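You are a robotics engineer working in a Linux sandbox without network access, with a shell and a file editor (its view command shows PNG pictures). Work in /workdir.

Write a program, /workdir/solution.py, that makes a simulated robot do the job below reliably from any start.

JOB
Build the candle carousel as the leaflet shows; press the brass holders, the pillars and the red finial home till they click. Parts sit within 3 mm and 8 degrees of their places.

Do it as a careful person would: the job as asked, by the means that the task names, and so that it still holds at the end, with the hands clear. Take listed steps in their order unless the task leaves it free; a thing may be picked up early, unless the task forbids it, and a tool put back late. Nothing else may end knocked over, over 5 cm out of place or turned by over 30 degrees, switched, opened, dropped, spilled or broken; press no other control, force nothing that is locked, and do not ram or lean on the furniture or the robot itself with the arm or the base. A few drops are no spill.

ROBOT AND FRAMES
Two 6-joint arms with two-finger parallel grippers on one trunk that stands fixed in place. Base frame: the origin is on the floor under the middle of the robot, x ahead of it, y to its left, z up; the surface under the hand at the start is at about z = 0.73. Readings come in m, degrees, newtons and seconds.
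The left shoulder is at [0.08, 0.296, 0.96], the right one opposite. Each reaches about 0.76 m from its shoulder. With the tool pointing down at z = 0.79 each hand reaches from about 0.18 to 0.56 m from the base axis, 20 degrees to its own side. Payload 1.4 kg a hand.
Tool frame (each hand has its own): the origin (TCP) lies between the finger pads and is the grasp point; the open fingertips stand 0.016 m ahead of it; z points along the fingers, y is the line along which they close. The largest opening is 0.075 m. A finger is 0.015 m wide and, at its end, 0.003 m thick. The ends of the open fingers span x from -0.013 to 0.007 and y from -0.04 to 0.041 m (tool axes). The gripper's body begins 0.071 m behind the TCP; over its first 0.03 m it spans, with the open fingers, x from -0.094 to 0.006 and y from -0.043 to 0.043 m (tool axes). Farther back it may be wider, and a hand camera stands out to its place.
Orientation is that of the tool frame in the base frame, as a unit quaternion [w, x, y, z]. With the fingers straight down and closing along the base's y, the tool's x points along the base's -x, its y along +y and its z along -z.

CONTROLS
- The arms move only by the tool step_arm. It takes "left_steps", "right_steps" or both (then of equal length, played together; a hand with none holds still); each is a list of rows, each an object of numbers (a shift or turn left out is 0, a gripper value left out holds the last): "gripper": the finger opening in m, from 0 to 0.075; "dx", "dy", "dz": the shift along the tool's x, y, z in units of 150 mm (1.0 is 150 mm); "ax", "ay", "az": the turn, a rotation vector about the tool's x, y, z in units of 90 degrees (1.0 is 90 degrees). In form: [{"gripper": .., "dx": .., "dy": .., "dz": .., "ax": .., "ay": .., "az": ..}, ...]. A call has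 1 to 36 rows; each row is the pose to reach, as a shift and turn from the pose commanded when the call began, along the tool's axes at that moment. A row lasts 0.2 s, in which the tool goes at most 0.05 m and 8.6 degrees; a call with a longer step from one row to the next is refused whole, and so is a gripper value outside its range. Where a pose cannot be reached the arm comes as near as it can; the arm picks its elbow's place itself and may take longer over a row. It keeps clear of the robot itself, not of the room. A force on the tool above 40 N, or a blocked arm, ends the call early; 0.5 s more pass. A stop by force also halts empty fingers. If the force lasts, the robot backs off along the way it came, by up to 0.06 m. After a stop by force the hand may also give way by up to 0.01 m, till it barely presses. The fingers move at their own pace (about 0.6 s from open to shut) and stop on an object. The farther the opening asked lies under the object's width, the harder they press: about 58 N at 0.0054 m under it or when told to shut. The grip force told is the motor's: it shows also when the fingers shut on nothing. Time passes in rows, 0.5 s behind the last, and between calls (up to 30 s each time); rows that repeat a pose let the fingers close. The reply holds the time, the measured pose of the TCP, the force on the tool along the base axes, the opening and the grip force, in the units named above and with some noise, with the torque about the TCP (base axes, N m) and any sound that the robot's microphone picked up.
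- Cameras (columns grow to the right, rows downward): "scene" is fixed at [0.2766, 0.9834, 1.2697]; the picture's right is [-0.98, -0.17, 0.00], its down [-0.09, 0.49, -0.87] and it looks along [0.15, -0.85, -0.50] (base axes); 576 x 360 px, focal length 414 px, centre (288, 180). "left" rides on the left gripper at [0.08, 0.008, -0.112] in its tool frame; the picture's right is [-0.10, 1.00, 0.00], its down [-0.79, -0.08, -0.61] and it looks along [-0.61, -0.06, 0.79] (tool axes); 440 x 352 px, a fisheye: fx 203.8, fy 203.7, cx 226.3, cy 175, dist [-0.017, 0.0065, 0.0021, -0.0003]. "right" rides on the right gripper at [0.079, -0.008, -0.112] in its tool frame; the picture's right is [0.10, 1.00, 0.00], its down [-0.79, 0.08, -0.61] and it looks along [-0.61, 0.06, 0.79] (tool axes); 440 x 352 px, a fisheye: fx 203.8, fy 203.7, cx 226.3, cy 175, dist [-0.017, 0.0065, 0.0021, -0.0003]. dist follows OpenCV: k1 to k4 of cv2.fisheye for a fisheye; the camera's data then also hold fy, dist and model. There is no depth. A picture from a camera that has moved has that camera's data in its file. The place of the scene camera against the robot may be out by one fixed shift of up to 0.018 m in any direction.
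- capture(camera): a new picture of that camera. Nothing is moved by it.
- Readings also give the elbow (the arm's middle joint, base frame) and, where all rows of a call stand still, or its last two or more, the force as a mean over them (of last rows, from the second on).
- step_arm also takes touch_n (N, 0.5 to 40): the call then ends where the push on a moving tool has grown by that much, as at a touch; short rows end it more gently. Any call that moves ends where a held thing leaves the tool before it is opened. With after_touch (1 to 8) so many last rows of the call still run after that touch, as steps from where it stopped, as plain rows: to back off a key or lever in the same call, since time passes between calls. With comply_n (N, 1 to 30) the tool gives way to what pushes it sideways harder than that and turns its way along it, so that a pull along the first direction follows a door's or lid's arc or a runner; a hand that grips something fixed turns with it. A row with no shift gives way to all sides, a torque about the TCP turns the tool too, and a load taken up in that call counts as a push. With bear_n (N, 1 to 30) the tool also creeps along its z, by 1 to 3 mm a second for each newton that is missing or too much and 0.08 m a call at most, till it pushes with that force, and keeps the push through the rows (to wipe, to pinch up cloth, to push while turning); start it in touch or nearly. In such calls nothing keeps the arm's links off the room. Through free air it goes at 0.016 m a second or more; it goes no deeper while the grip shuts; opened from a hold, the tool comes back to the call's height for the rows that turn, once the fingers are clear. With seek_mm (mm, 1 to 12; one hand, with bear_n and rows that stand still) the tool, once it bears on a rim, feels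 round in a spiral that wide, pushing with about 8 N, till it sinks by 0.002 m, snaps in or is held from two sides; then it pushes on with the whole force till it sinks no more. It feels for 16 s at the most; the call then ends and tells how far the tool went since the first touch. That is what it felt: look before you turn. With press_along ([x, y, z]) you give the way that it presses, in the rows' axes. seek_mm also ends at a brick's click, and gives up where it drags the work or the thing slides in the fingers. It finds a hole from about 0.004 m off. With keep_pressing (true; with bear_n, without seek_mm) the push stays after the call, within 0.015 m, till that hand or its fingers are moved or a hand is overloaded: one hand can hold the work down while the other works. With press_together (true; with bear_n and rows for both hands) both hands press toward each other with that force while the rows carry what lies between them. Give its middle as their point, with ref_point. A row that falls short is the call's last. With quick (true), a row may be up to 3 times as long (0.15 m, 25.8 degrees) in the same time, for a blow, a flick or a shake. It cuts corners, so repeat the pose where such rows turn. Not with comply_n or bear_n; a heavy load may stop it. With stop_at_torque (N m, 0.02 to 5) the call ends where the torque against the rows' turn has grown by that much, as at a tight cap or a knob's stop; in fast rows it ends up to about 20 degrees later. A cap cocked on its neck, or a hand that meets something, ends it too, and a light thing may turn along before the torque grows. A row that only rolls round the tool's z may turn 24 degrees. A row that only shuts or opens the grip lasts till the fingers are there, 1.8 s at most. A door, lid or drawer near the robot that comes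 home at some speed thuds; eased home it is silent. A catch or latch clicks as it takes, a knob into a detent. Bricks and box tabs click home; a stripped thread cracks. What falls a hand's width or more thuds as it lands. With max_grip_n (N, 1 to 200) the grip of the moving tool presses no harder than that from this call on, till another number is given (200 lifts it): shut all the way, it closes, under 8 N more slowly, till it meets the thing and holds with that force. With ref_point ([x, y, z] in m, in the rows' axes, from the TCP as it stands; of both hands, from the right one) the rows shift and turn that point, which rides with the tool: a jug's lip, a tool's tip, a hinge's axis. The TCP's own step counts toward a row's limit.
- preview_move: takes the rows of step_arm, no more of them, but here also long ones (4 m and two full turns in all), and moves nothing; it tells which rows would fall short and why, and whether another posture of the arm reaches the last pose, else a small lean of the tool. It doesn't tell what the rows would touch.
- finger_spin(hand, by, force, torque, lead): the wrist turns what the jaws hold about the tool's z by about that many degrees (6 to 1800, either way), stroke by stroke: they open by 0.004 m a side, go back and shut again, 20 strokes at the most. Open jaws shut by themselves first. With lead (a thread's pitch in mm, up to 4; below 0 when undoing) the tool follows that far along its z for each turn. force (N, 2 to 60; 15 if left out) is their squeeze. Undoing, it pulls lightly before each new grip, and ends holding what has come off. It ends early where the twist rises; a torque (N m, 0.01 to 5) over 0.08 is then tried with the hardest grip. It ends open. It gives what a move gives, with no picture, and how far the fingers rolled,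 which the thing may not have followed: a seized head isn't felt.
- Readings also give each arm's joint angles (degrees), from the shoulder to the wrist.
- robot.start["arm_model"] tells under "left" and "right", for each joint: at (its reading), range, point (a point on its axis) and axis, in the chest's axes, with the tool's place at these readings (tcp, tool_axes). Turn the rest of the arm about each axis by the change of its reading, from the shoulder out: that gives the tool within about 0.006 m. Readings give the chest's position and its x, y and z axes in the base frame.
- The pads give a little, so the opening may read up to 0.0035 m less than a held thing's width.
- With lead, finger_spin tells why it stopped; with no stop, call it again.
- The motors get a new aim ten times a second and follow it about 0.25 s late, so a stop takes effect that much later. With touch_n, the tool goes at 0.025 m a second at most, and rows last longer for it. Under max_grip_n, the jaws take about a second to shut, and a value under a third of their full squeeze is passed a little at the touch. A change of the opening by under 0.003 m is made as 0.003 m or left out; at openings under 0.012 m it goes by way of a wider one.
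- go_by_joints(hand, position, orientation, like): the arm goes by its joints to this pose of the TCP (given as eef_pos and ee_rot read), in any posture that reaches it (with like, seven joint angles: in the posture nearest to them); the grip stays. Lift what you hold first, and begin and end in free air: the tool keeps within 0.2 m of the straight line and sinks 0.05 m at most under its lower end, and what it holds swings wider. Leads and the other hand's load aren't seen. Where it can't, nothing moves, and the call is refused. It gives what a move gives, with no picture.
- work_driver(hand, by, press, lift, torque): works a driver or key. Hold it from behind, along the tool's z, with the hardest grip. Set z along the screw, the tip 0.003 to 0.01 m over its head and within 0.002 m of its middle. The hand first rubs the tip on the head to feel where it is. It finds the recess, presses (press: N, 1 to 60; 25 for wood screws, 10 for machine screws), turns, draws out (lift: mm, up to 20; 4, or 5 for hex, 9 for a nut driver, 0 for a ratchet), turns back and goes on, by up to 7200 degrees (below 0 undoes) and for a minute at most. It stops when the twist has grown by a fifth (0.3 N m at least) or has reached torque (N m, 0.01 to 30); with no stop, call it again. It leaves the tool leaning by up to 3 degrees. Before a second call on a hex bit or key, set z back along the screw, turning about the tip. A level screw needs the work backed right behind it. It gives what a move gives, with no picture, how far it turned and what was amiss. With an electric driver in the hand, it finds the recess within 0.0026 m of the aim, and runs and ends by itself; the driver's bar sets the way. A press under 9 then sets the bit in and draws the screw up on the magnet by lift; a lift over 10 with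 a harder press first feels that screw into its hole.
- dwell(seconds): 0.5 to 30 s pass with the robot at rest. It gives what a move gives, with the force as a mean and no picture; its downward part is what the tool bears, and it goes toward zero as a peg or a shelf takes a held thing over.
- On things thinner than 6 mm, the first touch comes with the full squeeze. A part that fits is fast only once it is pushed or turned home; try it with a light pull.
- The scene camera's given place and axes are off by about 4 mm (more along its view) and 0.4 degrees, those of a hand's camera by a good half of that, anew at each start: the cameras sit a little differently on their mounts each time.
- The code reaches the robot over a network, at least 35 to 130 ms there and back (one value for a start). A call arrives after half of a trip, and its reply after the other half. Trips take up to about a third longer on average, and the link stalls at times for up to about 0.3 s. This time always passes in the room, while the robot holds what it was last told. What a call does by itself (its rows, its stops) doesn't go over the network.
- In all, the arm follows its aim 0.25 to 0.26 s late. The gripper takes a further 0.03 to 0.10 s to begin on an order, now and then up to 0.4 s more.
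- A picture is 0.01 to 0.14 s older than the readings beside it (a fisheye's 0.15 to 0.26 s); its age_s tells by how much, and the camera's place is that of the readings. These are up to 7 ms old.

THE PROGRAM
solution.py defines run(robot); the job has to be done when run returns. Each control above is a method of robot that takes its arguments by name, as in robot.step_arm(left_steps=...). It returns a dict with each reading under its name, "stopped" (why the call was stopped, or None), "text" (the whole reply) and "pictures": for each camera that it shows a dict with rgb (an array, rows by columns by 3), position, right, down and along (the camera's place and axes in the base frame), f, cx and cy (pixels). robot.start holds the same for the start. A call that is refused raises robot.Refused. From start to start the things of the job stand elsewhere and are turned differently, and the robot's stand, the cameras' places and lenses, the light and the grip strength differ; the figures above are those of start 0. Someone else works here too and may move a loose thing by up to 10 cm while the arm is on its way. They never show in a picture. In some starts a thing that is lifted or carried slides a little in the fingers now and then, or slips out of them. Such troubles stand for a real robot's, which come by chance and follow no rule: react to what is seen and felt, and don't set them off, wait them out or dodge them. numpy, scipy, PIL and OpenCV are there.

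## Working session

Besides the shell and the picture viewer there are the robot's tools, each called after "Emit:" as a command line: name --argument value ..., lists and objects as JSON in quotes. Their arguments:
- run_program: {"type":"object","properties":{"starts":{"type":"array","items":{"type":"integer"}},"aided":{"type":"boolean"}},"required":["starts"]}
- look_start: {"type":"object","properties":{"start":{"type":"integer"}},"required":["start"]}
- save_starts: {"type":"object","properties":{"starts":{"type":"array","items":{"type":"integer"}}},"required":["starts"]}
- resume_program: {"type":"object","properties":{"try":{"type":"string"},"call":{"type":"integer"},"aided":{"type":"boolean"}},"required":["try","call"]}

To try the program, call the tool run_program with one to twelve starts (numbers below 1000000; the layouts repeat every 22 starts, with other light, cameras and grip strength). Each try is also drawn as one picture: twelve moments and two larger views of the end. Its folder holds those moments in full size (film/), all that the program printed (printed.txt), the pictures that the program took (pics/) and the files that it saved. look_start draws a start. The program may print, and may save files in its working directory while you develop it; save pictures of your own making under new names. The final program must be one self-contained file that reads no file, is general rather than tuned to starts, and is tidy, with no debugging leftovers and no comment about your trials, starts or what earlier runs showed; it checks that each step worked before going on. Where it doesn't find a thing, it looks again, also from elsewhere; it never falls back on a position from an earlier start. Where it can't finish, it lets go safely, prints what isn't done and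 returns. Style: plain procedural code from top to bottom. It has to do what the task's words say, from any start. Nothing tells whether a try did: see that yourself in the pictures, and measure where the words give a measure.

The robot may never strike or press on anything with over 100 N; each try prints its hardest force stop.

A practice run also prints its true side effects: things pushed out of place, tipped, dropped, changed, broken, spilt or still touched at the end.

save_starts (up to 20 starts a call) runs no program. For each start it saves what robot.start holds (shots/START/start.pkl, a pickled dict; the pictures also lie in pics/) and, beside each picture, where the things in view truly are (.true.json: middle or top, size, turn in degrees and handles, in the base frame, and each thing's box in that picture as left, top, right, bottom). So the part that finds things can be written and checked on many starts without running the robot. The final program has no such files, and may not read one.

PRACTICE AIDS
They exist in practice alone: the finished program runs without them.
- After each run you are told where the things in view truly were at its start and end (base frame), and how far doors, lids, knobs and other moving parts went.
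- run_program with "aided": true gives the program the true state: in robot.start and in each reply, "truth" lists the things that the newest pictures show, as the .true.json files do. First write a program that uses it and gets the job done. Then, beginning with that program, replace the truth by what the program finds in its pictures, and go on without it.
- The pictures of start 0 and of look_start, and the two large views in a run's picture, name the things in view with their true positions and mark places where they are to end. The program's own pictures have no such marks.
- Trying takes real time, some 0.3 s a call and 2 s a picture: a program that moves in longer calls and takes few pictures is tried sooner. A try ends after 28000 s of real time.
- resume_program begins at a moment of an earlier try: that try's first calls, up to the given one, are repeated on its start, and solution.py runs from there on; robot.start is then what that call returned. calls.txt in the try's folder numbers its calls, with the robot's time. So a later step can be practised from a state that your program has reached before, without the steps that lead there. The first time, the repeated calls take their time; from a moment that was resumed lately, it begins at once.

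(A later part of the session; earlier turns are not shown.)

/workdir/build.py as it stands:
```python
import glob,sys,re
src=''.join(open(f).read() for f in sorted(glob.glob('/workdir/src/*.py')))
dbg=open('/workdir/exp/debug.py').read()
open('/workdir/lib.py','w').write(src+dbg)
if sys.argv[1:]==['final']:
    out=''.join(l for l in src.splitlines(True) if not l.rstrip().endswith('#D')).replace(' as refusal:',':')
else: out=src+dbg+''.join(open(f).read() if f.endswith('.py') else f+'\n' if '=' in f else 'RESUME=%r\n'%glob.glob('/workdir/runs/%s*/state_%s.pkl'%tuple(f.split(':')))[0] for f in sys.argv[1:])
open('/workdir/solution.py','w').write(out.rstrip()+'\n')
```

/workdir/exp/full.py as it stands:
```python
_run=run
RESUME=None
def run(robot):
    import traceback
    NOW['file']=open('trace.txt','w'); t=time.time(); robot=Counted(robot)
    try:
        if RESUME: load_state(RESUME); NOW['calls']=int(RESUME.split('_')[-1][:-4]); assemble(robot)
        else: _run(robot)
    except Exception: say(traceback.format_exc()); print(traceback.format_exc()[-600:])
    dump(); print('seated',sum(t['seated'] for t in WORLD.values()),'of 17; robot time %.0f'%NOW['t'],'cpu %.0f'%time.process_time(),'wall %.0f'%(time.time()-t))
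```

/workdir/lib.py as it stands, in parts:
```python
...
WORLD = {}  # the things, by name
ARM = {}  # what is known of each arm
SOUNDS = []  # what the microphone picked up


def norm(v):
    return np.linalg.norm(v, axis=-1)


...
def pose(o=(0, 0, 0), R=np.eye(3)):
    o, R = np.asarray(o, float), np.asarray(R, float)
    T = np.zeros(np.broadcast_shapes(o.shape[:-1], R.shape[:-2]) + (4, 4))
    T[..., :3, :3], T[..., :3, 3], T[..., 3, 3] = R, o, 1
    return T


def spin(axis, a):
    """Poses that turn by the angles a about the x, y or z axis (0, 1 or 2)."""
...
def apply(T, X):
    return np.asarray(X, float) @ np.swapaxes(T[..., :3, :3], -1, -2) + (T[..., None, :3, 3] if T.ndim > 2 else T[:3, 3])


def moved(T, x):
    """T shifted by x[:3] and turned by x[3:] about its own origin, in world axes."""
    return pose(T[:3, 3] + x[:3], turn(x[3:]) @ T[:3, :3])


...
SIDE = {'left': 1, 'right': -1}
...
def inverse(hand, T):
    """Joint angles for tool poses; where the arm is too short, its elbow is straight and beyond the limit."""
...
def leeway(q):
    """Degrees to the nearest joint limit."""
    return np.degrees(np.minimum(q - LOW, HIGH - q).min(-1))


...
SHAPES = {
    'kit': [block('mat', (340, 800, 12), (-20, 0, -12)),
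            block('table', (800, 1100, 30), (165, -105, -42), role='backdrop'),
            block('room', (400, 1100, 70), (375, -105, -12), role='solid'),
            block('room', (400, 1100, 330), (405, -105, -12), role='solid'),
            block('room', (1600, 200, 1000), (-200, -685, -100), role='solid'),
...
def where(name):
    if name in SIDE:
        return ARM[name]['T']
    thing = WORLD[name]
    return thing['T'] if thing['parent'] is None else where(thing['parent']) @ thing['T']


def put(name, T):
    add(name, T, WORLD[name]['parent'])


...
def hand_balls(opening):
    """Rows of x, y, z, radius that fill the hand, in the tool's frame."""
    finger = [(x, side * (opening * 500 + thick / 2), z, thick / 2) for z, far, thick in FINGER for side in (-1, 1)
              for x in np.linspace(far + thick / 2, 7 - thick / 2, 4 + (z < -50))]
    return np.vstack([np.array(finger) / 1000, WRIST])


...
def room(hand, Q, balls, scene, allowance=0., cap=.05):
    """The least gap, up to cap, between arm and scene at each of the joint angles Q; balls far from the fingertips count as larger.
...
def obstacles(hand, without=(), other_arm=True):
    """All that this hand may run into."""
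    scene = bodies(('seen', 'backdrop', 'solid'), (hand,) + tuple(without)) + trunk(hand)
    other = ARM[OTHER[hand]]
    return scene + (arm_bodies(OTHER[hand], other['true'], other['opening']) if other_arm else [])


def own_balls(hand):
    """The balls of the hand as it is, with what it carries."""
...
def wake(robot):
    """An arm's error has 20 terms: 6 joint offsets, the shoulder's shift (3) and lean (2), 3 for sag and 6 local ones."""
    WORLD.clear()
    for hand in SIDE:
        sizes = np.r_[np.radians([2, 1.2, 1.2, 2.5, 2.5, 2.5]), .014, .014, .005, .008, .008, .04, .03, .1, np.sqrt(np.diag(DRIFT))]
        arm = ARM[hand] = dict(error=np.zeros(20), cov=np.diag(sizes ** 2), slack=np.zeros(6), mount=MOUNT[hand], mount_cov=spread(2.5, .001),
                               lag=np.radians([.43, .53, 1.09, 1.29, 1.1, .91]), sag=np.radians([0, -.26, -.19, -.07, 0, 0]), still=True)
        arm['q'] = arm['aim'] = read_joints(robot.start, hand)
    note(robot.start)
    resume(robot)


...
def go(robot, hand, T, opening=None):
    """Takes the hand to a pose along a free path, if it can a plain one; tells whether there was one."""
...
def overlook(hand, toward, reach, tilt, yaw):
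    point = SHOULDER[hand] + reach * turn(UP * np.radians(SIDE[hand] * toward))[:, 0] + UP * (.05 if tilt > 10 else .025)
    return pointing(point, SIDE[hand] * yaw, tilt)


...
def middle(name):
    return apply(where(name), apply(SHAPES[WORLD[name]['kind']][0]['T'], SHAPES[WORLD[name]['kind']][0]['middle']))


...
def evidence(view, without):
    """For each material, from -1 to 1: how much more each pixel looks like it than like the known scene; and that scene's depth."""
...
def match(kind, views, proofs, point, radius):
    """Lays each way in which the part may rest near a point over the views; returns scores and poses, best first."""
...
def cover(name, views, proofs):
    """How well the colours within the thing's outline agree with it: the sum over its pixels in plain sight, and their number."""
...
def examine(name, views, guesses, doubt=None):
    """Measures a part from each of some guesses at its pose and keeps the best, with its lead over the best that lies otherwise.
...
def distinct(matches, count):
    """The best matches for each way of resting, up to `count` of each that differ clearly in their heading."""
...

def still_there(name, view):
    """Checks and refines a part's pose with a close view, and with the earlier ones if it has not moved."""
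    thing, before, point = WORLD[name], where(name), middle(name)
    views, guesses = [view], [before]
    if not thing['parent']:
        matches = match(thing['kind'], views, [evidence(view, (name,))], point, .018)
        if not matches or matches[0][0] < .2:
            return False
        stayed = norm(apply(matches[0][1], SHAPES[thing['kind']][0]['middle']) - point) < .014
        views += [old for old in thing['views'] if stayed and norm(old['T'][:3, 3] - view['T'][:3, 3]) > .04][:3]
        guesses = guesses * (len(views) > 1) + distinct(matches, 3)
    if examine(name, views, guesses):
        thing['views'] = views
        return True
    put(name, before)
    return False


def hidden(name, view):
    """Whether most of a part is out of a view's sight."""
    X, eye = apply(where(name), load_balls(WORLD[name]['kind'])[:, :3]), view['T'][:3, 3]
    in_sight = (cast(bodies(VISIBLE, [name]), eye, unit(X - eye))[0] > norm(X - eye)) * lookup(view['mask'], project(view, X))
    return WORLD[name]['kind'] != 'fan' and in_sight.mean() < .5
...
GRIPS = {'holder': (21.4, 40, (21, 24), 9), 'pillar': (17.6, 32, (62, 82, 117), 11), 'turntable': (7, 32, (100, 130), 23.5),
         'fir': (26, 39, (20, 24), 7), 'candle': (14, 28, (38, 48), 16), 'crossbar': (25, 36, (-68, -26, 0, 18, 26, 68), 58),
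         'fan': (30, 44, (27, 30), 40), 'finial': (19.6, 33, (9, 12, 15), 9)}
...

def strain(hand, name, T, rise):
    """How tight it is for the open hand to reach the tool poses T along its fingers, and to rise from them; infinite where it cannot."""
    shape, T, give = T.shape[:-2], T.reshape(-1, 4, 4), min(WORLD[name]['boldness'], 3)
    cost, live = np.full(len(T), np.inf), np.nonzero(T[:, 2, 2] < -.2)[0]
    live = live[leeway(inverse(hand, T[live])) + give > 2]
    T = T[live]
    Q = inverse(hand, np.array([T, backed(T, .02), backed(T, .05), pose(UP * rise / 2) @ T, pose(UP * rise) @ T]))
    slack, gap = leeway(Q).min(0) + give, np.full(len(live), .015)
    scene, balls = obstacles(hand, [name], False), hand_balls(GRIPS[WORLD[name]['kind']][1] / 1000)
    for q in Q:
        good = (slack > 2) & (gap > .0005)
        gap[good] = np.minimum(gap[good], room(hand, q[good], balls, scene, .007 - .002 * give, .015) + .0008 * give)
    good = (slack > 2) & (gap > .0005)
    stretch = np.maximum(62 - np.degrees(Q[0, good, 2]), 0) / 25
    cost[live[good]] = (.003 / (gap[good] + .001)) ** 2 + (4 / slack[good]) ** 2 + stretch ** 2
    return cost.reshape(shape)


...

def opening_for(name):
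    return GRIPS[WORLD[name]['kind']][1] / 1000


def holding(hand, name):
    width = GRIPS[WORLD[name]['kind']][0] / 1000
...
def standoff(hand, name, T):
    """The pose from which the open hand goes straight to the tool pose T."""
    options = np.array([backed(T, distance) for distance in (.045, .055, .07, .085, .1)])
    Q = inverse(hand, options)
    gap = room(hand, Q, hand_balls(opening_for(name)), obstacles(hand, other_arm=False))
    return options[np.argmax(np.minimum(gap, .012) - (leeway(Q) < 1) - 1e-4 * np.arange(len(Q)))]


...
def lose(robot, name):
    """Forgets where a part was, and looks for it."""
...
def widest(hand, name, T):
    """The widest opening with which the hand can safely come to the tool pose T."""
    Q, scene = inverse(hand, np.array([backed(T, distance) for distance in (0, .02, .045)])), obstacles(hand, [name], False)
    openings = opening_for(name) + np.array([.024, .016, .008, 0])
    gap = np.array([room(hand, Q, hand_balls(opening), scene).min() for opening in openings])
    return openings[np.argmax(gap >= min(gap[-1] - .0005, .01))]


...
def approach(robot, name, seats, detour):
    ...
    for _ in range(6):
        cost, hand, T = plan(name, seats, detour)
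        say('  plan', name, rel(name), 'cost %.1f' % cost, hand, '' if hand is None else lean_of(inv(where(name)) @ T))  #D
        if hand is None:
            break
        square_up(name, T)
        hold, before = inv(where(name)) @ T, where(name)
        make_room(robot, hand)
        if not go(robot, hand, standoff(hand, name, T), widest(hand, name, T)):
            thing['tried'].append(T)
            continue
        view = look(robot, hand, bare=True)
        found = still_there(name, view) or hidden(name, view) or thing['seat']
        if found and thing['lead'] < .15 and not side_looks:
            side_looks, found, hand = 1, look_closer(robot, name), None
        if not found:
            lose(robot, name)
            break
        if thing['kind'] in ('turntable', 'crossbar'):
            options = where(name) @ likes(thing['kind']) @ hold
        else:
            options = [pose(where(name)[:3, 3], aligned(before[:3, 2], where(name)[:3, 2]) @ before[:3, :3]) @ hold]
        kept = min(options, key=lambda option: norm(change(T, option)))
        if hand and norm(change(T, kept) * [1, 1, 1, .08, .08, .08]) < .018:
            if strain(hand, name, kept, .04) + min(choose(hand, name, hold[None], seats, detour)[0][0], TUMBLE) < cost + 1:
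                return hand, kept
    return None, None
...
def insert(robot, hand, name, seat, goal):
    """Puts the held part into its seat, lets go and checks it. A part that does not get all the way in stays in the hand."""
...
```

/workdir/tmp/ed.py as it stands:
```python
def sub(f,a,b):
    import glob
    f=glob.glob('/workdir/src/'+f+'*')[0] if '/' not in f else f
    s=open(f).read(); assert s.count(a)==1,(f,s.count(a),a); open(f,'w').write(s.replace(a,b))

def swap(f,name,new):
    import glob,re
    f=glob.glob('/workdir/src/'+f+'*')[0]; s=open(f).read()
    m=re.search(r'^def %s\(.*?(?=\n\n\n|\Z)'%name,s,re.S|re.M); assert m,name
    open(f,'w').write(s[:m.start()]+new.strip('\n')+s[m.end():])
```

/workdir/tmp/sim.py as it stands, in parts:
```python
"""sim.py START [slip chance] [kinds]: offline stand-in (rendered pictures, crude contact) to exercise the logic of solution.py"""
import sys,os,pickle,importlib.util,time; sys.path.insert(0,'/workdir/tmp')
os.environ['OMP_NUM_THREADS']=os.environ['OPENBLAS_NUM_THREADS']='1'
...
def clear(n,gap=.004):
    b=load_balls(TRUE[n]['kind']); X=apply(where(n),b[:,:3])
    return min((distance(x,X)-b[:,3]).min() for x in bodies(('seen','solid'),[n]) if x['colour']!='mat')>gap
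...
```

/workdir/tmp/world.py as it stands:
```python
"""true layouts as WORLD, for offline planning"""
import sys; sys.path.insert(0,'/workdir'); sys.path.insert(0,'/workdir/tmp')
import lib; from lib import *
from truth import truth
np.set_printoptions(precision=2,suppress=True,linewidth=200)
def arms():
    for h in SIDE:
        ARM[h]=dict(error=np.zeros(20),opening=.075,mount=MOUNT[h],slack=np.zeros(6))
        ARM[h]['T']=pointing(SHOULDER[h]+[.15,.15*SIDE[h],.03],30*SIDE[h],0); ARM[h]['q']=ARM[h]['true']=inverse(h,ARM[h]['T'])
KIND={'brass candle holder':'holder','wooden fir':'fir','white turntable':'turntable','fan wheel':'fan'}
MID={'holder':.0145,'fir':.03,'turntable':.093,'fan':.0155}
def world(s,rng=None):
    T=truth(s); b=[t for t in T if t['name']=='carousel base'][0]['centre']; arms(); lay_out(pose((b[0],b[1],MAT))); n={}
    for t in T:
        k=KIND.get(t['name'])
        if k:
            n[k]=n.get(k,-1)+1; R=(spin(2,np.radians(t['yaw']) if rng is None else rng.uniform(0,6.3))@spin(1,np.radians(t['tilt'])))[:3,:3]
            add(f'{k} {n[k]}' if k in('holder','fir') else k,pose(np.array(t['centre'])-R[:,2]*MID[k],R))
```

```bash
cd /workdir && grep -v "measure\|aimed\|pushed\|look \|examine\|audit" tmp/sim/sim_start8/trace.txt | tr -s ' ' | cut -c1-140 | tail -22; echo; grep -A28 CROSSBAR tmp/sim/sim_start6/trace.txt | grep -v "look \|audit" | tr -s ' ' | cut -c1-150
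```

```text
 766/121 LOST pillar 0 [-117. 108. 9.] t90 h142
 781/123 PILLAR pillar 0 [ 0 66 9] cost 2.9
 781/123 plan pillar 0 [-117. 109. 9.] t90 h142 cost 2.9 left lean -28/-0 at [ -1. -0. 120.]
 790/124 LOST pillar 0 [-117. 109. 9.] t90 h142
 806/126 PILLAR pillar 0 [ 0 66 9] cost 2.9
 806/126 plan pillar 0 [-117. 108. 9.] t90 h142 cost 2.9 left lean -28/-0 at [ -1. -0. 120.]
 815/127 LOST pillar 0 [-117. 108. 9.] t90 h142
 831/129 PILLAR pillar 0 [ 0 66 9] cost 2.9
 831/129 plan pillar 0 [-117. 108. 9.] t89 h142 cost 2.9 left lean -28/0 at [ -1. -1. 120.]
 839/130 LOST pillar 0 [-117. 108. 9.] t89 h142
 854/132 PILLAR pillar 0 [ 0 66 9] cost 2.9
 854/132 plan pillar 0 [-117. 108. 9.] t90 h142 cost 2.9 left lean -28/-0 at [ -1. -0. 120.]
 862/133 LOST pillar 0 [-117. 108. 9.] t90 h142
 877/135 PILLAR pillar 0 [ 0 66 9] cost 2.9
 877/135 plan pillar 0 [-117. 108. 9.] t90 h142 cost 2.9 left lean -28/0 at [ -1. -0. 120.]
 886/136 LOST pillar 0 [-117. 108. 9.] t90 h142
 902/138 PILLAR pillar 0 [ 0 66 9] cost 2.9
 902/138 plan pillar 0 [-117. 108. 9.] t90 h142 cost 2.9 left lean -28/-0 at [ -1. -0. 120.]
 910/139 LOST pillar 0 [-117. 108. 9.] t90 h142
 925/141 PILLAR pillar 0 [ 0 66 9] cost 2.9
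 925/141 plan pillar 0 [-117. 108. 9.] t90 h142 cost 2.9 left lean -28/-0 at [ -1. -1. 120.]
 933/142 LOST pillar 0 [-117. 108. 9.] t90 h142

 933/162 CROSSBAR crossbar [ 0 0 135] cost 4.0
 933/162 plan crossbar [ 118. -240. 12.] t0 h0 cost 4.0 right lean 24/-12 at [ -0. -27. 7.]
 943/163 examine crossbar 1 lead 1.39 t0:0.91+0.96
 947/164 at crossbar share 0.92 cover 0.96 [ 0. 0.1 -0.1 0.1 -0. -0. ] miss [-2.94 0.6 -1.08]
 954/165 examine crossbar 1 lead 1.40 t0:0.92+0.96 t0:0.89+0.96 t0:0.89+0.95 t0:0.89+0.96
 954/165 held crossbar opening 24.0 share 0.89 moved [ 0.1 -0. -0.1 -0.2 0. 0.1] lean 23/-13 at [ -0. -27. 7.]
 954/165 carry crossbar cost 3.7 to seat
 965/167 examine crossbar 2 lead 1.26 t0:0.85+0.83 t0:0.82+0.83 t0:0.82+0.83 t0:0.82+0.83
 965/167 measure 0.82 off [ 2.2 -2.5 82.2] tilt [0.4 0. ] F [0 0 0] TT [-0.1 0.1] yaw -0.4 open 24.0
 969/169 measure 0.80 off [-0.4 0. 64. ] tilt [-0.3 0. ] F [0 0 0] TT [-0. 0.] yaw 0.0 open 24.0
 970/169 aimed [-0.1 -0.2] from 6.0
 976/169 pushed 2 N reads [ 0. -0.3 40.1] F [0 0 0]
 977/171 measure 0.82 off [-0.1 -0.1 42.3] tilt [-0.2 0.6] F [0 0 0] TT [-0. -0.] yaw 0.9 open 24.0
 980/173 measure 0.83 off [ 0. -0.2 24.5] tilt [-0.3 0.6] F [0 0 0] TT [0. 0.] yaw 0.9 open 24.0
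 987/173 aimed [-0.4 -0.6] from 5.4
 992/173 pushed 3 N reads [ 0.2 -0.5 0.2] F [0 0 0]
 993/175 measure 0.83 off [-0. -0.1 0.6] tilt [-0.2 0.5] F [0 0 0] TT [-0. 0.] yaw 0.9 open 24.0
 997/177 SEATED? crossbar click False share 0.86 off [-0.1 0.1 0.4] tilt [-0.3 0.1]
 997/177 FAN fan [ 0 0 146] cost 0.4
 997/177 plan fan [ 86. 342. -0.] t0 h-128 cost 0.4 left lean 21/0 at [ 0. -0. 27.]
1013/178 examine fan 4 lead 1.15 t0:0.73+0.85 t0:0.73+0.85
1017/179 at fan share 0.77 cover 0.89 [-0.1 0.1 -0.1 0. -0. -0. ] miss [ 0.07 0.19 -2.03]
1024/180 examine fan 1 lead 1.18 t0:0.81+0.75 t0:0.78+0.75 t0:0.78+0.75 t0:0.78+0.75
1024/180 held fan opening 29.0 share 0.78 moved [ 0.1 0. -0.1 -0. 0. -0. ] lean 21/-0 at [ 0. -0. 27.]
1024/180 carry fan cost 0.4 to seat
1036/182 examine fan 2 lead 1.01 t0:0.73+0.55 t0:0.70+0.55 t0:0.70+0.55 t0:0.70+0.55
1036/182 measure 0.70 off [-1.4 -0.4 63.7] tilt [-0.1 -0. ] F [0 0 0] TT [0.1 0. ] 
1039/184 measure 0.70 off [-0. -0.1 46.1] tilt [-0. -0.] F [0 0 0] TT [ 0. -0.] 
```

```bash
cd /workdir && grep -v "measure\|aimed\|pushed\|audit" tmp/sim/sim_start8/trace.txt | tr -s ' ' | cut -c1-140 | tail -12; grep -c "SIM dropped" tmp/sim/sim_start8/trace.txt;  grep "SIM dropped" tmp/sim/sim_start8/trace.txt | tail -3; grep -n "tried" src/*.py | cut -c1-150
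```

```text
 877/135 PILLAR pillar 0 [ 0 66 9] cost 2.9
 877/135 plan pillar 0 [-117. 108. 9.] t90 h142 cost 2.9 left lean -28/0 at [ -1. -0. 120.]
 886/136 LOST pillar 0 [-117. 108. 9.] t90 h142
 902/138 examine pillar 0 2 lead 0.02 t90:0.88+0.74 t90:0.86+0.73
 902/138 PILLAR pillar 0 [ 0 66 9] cost 2.9
 902/138 plan pillar 0 [-117. 108. 9.] t90 h142 cost 2.9 left lean -28/-0 at [ -1. -0. 120.]
 910/139 LOST pillar 0 [-117. 108. 9.] t90 h142
 925/141 examine pillar 0 2 lead 0.03 t90:0.87+0.73 t90:0.85+0.70 t1:0.34+0.00
 925/141 PILLAR pillar 0 [ 0 66 9] cost 2.9
 925/141 plan pillar 0 [-117. 108. 9.] t90 h142 cost 2.9 left lean -28/-0 at [ -1. -1. 120.]
 933/142 LOST pillar 0 [-117. 108. 9.] t90 h142
 946/144 examine pillar 0 2 lead 0.03 t89:0.88+0.72 t90:0.84+0.74
6
 600/95 SIM dropped pillar 0 [ 14. 133.   9.] t90 h-173
 636/102 SIM dropped pillar 0 [-89.  94.   9.] t90 h63
 675/109 SIM dropped pillar 0 [-117.  108.    9.] t90 h142
src/20_model.py:73:    thing = WORLD.setdefault(name, dict(kind=name.split()[0], views=[], lead=1, tried=[], boldness=0, presses=0, share=1, roll=0, s
src/80_plan.py:131:        for tried in WORLD[name]['tried']:
src/80_plan.py:132:            take += 1.5 * np.exp(-(angle(T[..., :3, 1] * np.sign(T[..., :3, 1] @ tried[:3, 1])[..., None], tried[:3, 1]) + angle(T[
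src/85_handle.py:77:            thing['tried'].append(T)
src/85_handle.py:121:    thing['tried'].append(T)
src/85_handle.py:147:        thing['tried'] = []
```

```bash
cd /workdir && cat > tmp/e5.py <<'EOF'
import sys; sys.path.insert(0,'/workdir/tmp')
from ed import *
swap('72','still_there','''
def still_there(name, view):
    """Checks and refines a part's pose with a close view, and with the earlier ones if it has not moved."""
    thing, before, point = WORLD[name], where(name), middle(name)
    views, guesses = [view], [before]
    if not thing['parent']:
        proofs = [evidence(view, (name,))]
        matches, (total, area) = match(thing['kind'], views, proofs, point, .018), cover(name, views, proofs)
        matches = matches if matches and matches[0][0] > .2 else []
        stayed = total > .4 * (area + 30) or matches and norm(apply(matches[0][1], SHAPES[thing['kind']][0]['middle']) - point) < .014
        if not stayed and not matches:
            return False
        views += [old for old in thing['views'] if stayed and norm(old['T'][:3, 3] - view['T'][:3, 3]) > .04][:3]
        if thing['kind'] in ('pillar', 'candle') and abs(before[2, 2]) < .5:
            guesses.append(pose(point) @ spin(2, np.pi) @ pose(-point) @ before)
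        guesses = guesses * (len(views) > 1 or not matches) + distinct(matches, 3)
    if examine(name, views, guesses):
        thing['views'] = views
        return True
    put(name, before)
    return False
''')
sub('20', "views=[], lead=1, tried=[], boldness=0", "views=[], lead=1, boldness=0")
sub('10', "SOUNDS = []  # what the microphone picked up\n", "SOUNDS = []  # what the microphone picked up\nTRIED = {}  # for each part, the tool poses with which it could not be taken\n")
sub('80', "for tried in WORLD[name]['tried']:", "for tried in TRIED.get(name, ()):")
sub('85', """        if not go(robot, hand, standoff(hand, name, T), widest(hand, name, T)):
            thing['tried'].append(T)
            continue""", """        if not go(robot, hand, standoff(hand, name, T), widest(hand, name, T)):
            TRIED.setdefault(name, []).append(T)
            continue""")
sub('85', """        if not found:
            lose(robot, name)
            break""", """        if not found:
            TRIED.setdefault(name, []).append(T)
            lose(robot, name)
            break""")
sub('85', "    thing['tried'].append(T)\n    hold", "    TRIED.setdefault(name, []).append(T)\n    hold")
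sub('85', "        thing['tried'] = []\n", "        del TRIED[name]\n")
sub('50', "    WORLD.clear()\n    for hand in SIDE:", "    WORLD.clear()\n    TRIED.clear()\n    for hand in SIDE:")
EOF
python tmp/e5.py && python build.py exp/full.py && (python tmp/sim.py 12 .7 > tmp/o1.txt 2>&1 & python tmp/sim.py 8 1.5 > tmp/o2.txt 2>&1; wait); tail -n 5 tmp/o1.txt tmp/o2.txt
```

```text
==> tmp/o1.txt <==
Not done: the finial step, and any after it that are still open.
seated 16 of 17; robot time 1612 cpu 324 wall 326
12 truly seated 16

==> tmp/o2.txt <==
Not done: the crossbar step, and any after it that are still open.
seated 14 of 17; robot time 1542 cpu 299 wall 302
8 truly seated 14
```

```bash
cd /workdir && for s in 12 8; do grep -v "measure\|aimed\|pushed\|audit" tmp/sim/sim_start$s/trace.txt | tr -s ' ' | cut -c1-140 | tail -14; grep -c "SIM dropped" tmp/sim/sim_start$s/trace.txt; echo; done
```

```text
1558/273 examine finial 4 lead 0.46 t90:0.87+0.87 t90:0.87+0.87 t89:0.49+0.69 t113:0.49+0.70
1558/273 FINIAL finial [ 0 0 177] cost inf
1558/273 no plan finial [-108. -153. 10.] t90 h128
1566/274 examine finial 4 lead 0.46 t88:0.85+0.89 t90:0.85+0.90 t90:0.85+0.90 t116:0.45+0.76
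1566/274 FINIAL finial [ 0 0 177] cost 7.8
1566/274 plan finial [-107. -153. 9.] t88 h133 cost 7.8 right lean 133/-0 at [-2. 0. 7.]
1581/275 examine finial 4 lead 0.35 t90:0.86+0.91 t90:0.86+0.91 t90:0.63+0.68 t116:0.45+0.71
1581/275 plan finial [-108. -153. 10.] t90 h128 cost inf None 
1581/275 FINIAL finial [ 0 0 177] cost inf
1581/275 no plan finial [-108. -153. 10.] t90 h128
1596/276 examine finial 4 lead 0.54 t90:0.89+0.90 t90:0.89+0.90 t90:0.88+0.90 t116:0.44+0.72
1596/276 FINIAL finial [ 0 0 177] cost inf
1596/276 no plan finial [-108. -153. 10.] t90 h128
1604/277 examine finial 4 lead 0.53 t90:0.88+0.90 t90:0.88+0.90 t91:0.87+0.89 t115:0.44+0.73
10

1496/240 no plan crossbar [ 89. -139. -0.] t0 h-2
1506/241 examine crossbar 4 lead 1.37 t0:0.90+0.95 t0:0.90+0.95
1506/241 CROSSBAR crossbar [ 0 0 135] cost inf
1506/241 no plan crossbar [ 89. -139. -0.] t0 h-1
1515/242 examine crossbar 3 lead 1.37 t0:0.90+0.94 t0:0.90+0.94
1515/242 CROSSBAR crossbar [ 0 0 135] cost inf
1515/242 no plan crossbar [ 89. -139. -0.] t0 h-7
1520/243 examine crossbar 4 lead 1.37 t0:0.90+0.94 t0:0.90+0.94
1520/243 CROSSBAR crossbar [ 0 0 135] cost inf
1520/243 no plan crossbar [ 89. -139. -0.] t0 h-6
1526/244 examine crossbar 4 lead 1.35 t0:0.89+0.93 t0:0.89+0.93
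1526/244 CROSSBAR crossbar [ 0 0 135] cost inf
1526/244 no plan crossbar [ 89. -139. 0.] t0 h-14
1534/245 examine crossbar 4 lead 1.35 t0:0.88+0.94 t0:0.88+0.94
8
```

```bash
cd /workdir && for d in runs/026* runs/029*; do echo -n "${d##*_start}:$(grep -c 'left the tool' $d/trace.txt)/$(grep -c LOST $d/trace.txt)/$(grep -c 'no plan' $d/trace.txt) "; done; echo; grep -h -B1 -A1 "left the tool" runs/029*/trace.txt | tr -s ' ' | cut -c1-160 | head -40
```

```text
22:0/0/0 23:0/0/0 24:0/1/1 25:0/0/0 26:0/2/3 28:1/1/0 29:0/3/3 30:0/4/3 31:0/3/3 32:0/0/0 35:0/17/0 41:0/0/0 44:1/1/0 48:0/2/3 49:0/4/8 52:0/0/0 53:0/4/2 54:0/6/3 56:0/6/0 59:1/6/17 60:3/3/0 61:0/2/20 64:0/0/3 65:0/1/0 
1118/142 !! left None ['hardest press of base, trunk or arm so far: 32 N'] F [-0.1 -0.2 1.5]
1120/142 !! left stopped in row 8 (left hand): the held thing left the tool; the commanded pose is now the measured one ['hardest press of base, trunk or arm so
1121/142 !! left None ['hardest press of base, trunk or arm so far: 32 N'] F [-0.1 -0.1 0.1]
--
 508/80 at holder 2 share 0.78 cover 0.68 [ 0.1 0.1 -0. -0.5 -0.8 -0.4] miss [-0.93 -1.25 -3.67]
 517/80 !! right stopped in row 11 (right hand): the held thing left the tool; the commanded pose is now the measured one ['stopped in row 11 (right hand): the 
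 520/81 held holder 2 opening 0.0 share 1.00 moved [ 0. 0. 0. 0. -0. -0.] lean 85/-0 at [-1. 0. 25.]
--
 402/41 at holder 2 share 0.68 cover 0.56 [ 0.1 0.4 -0.4 0.7 -0.1 -0.1] miss [ 0.15 1.86 -1.05]
 411/41 !! left stopped in row 14 (left hand): the held thing left the tool; the commanded pose is now the measured one ['stopped in row 14 (left hand): the hel
 414/42 held holder 2 opening 0.0 share 1.00 moved [-0. 0. 0. 0. -0. -0.] lean 14/-0 at [-1. 0. 27.]
--
 500/52 carry holder 2 cost 0.5 to seat
 503/52 !! left stopped in row 8 (left hand): the held thing left the tool; the commanded pose is now the measured one ['stopped in row 8 (left hand): the held 
 506/52 put away holder 2 False
--
1322/132 at holder 2 share 0.77 cover 0.46 [-0.3 -0.4 0.2 -0.1 0.2 0.1] miss [-0.2 -1.03 -1.83]
1330/132 !! left stopped in row 14 (left hand): the held thing left the tool; the commanded pose is now the measured one ['stopped in row 14 (left hand): the he
1333/133 held holder 2 opening 0.0 share 1.00 moved [ 0. 0. -0. -0. -0. 0.] lean 0/-0 at [ 0. 0. 26.]
```

```bash
cd /workdir && cat > tmp/e6.py <<'EOF'
import sys; sys.path.insert(0,'/workdir/tmp')
from ed import *
sub('85', '''def opening_for(name):
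    return GRIPS[WORLD[name]['kind']][1] / 1000


''', '')
sub('80', '''def strain(hand''', '''def opening_for(name):
    return GRIPS[WORLD[name]['kind']][1] / 1000 - .0015 * min(WORLD[name]['boldness'], 3)


def strain(hand''')
sub('80', """    shape, T, give = T.shape[:-2], T.reshape(-1, 4, 4), min(WORLD[name]['boldness'], 3)""", """    shape, T, boldness = T.shape[:-2], T.reshape(-1, 4, 4), WORLD[name]['boldness']
    give = min(boldness, 3)""")
sub('80', "hand_balls(GRIPS[WORLD[name]['kind']][1] / 1000)", "hand_balls(opening_for(name))")
sub('80', ".015) + .0008 * give)", ".015) + .0008 * min(boldness, 6))")
sub('85', "        del TRIED[name]\n", "        del TRIED[name]\n        thing['boldness'] = 0\n")
EOF
python tmp/e6.py && python build.py exp/full.py && cat > tmp/pk.py <<'EOF'
from world import *
for s in (0,4,12,5,7,3):
    world(s,np.random.default_rng(s))
    for h in SIDE:
        T=np.array([overlook(h,t,.2,0,t) for t in (10,0,-10,-20)]); print(s,h,(1000*room(h,inverse(h,T),own_balls(h),obstacles(h,other_arm=False),cap=.035)).round(),leeway(inverse(h,T)).round(),end=' | ')
    print()
EOF
cd tmp && python pk.py; cd ..; (python tmp/sim.py 12 .7 > tmp/o1.txt 2>&1 & python tmp/sim.py 8 1.5 > tmp/o2.txt 2>&1; wait); tail -n 5 tmp/o1.txt tmp/o2.txt
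```

```text
0 left [35. 35. 35. 35.] [8. 8. 8. 8.] | 0 right [ 5. 35. 35. 35.] [8. 8. 8. 8.] | 
4 left [35. 35. 35. 35.] [8. 8. 8. 8.] | 4 right [ 5. 35. 35. 35.] [8. 8. 8. 8.] | 
12 left [35. 35. 35. 35.] [8. 8. 8. 8.] | 12 right [ 5. 35. 35. 35.] [8. 8. 8. 8.] | 
5 left [35. 35. 35. 35.] [8. 8. 8. 8.] | 5 right [35. 35. 35. 35.] [8. 8. 8. 8.] | 
7 left [35. 35. 35. 35.] [8. 8. 8. 8.] | 7 right [35. 35. 35. 35.] [8. 8. 8. 8.] | 
3 left [35. 35. 35. 35.] [8. 8. 8. 8.] | 3 right [35. 35. 35. 35.] [8. 8. 8. 8.] | 
==> tmp/o1.txt <==
seated 17 of 17; robot time 1355 cpu 269 wall 271
12 truly seated 17

==> tmp/o2.txt <==
seated 17 of 17; robot time 2062 cpu 434 wall 436
8 truly seated 17
```

```bash
cd /workdir && python build.py exp/full.py && python -m py_compile solution.py && rm -rf tmp/src_030 && cp -r src tmp/src_030 && ls runs | tail -3
```

```text
029_start61
029_start64
029_start65
```

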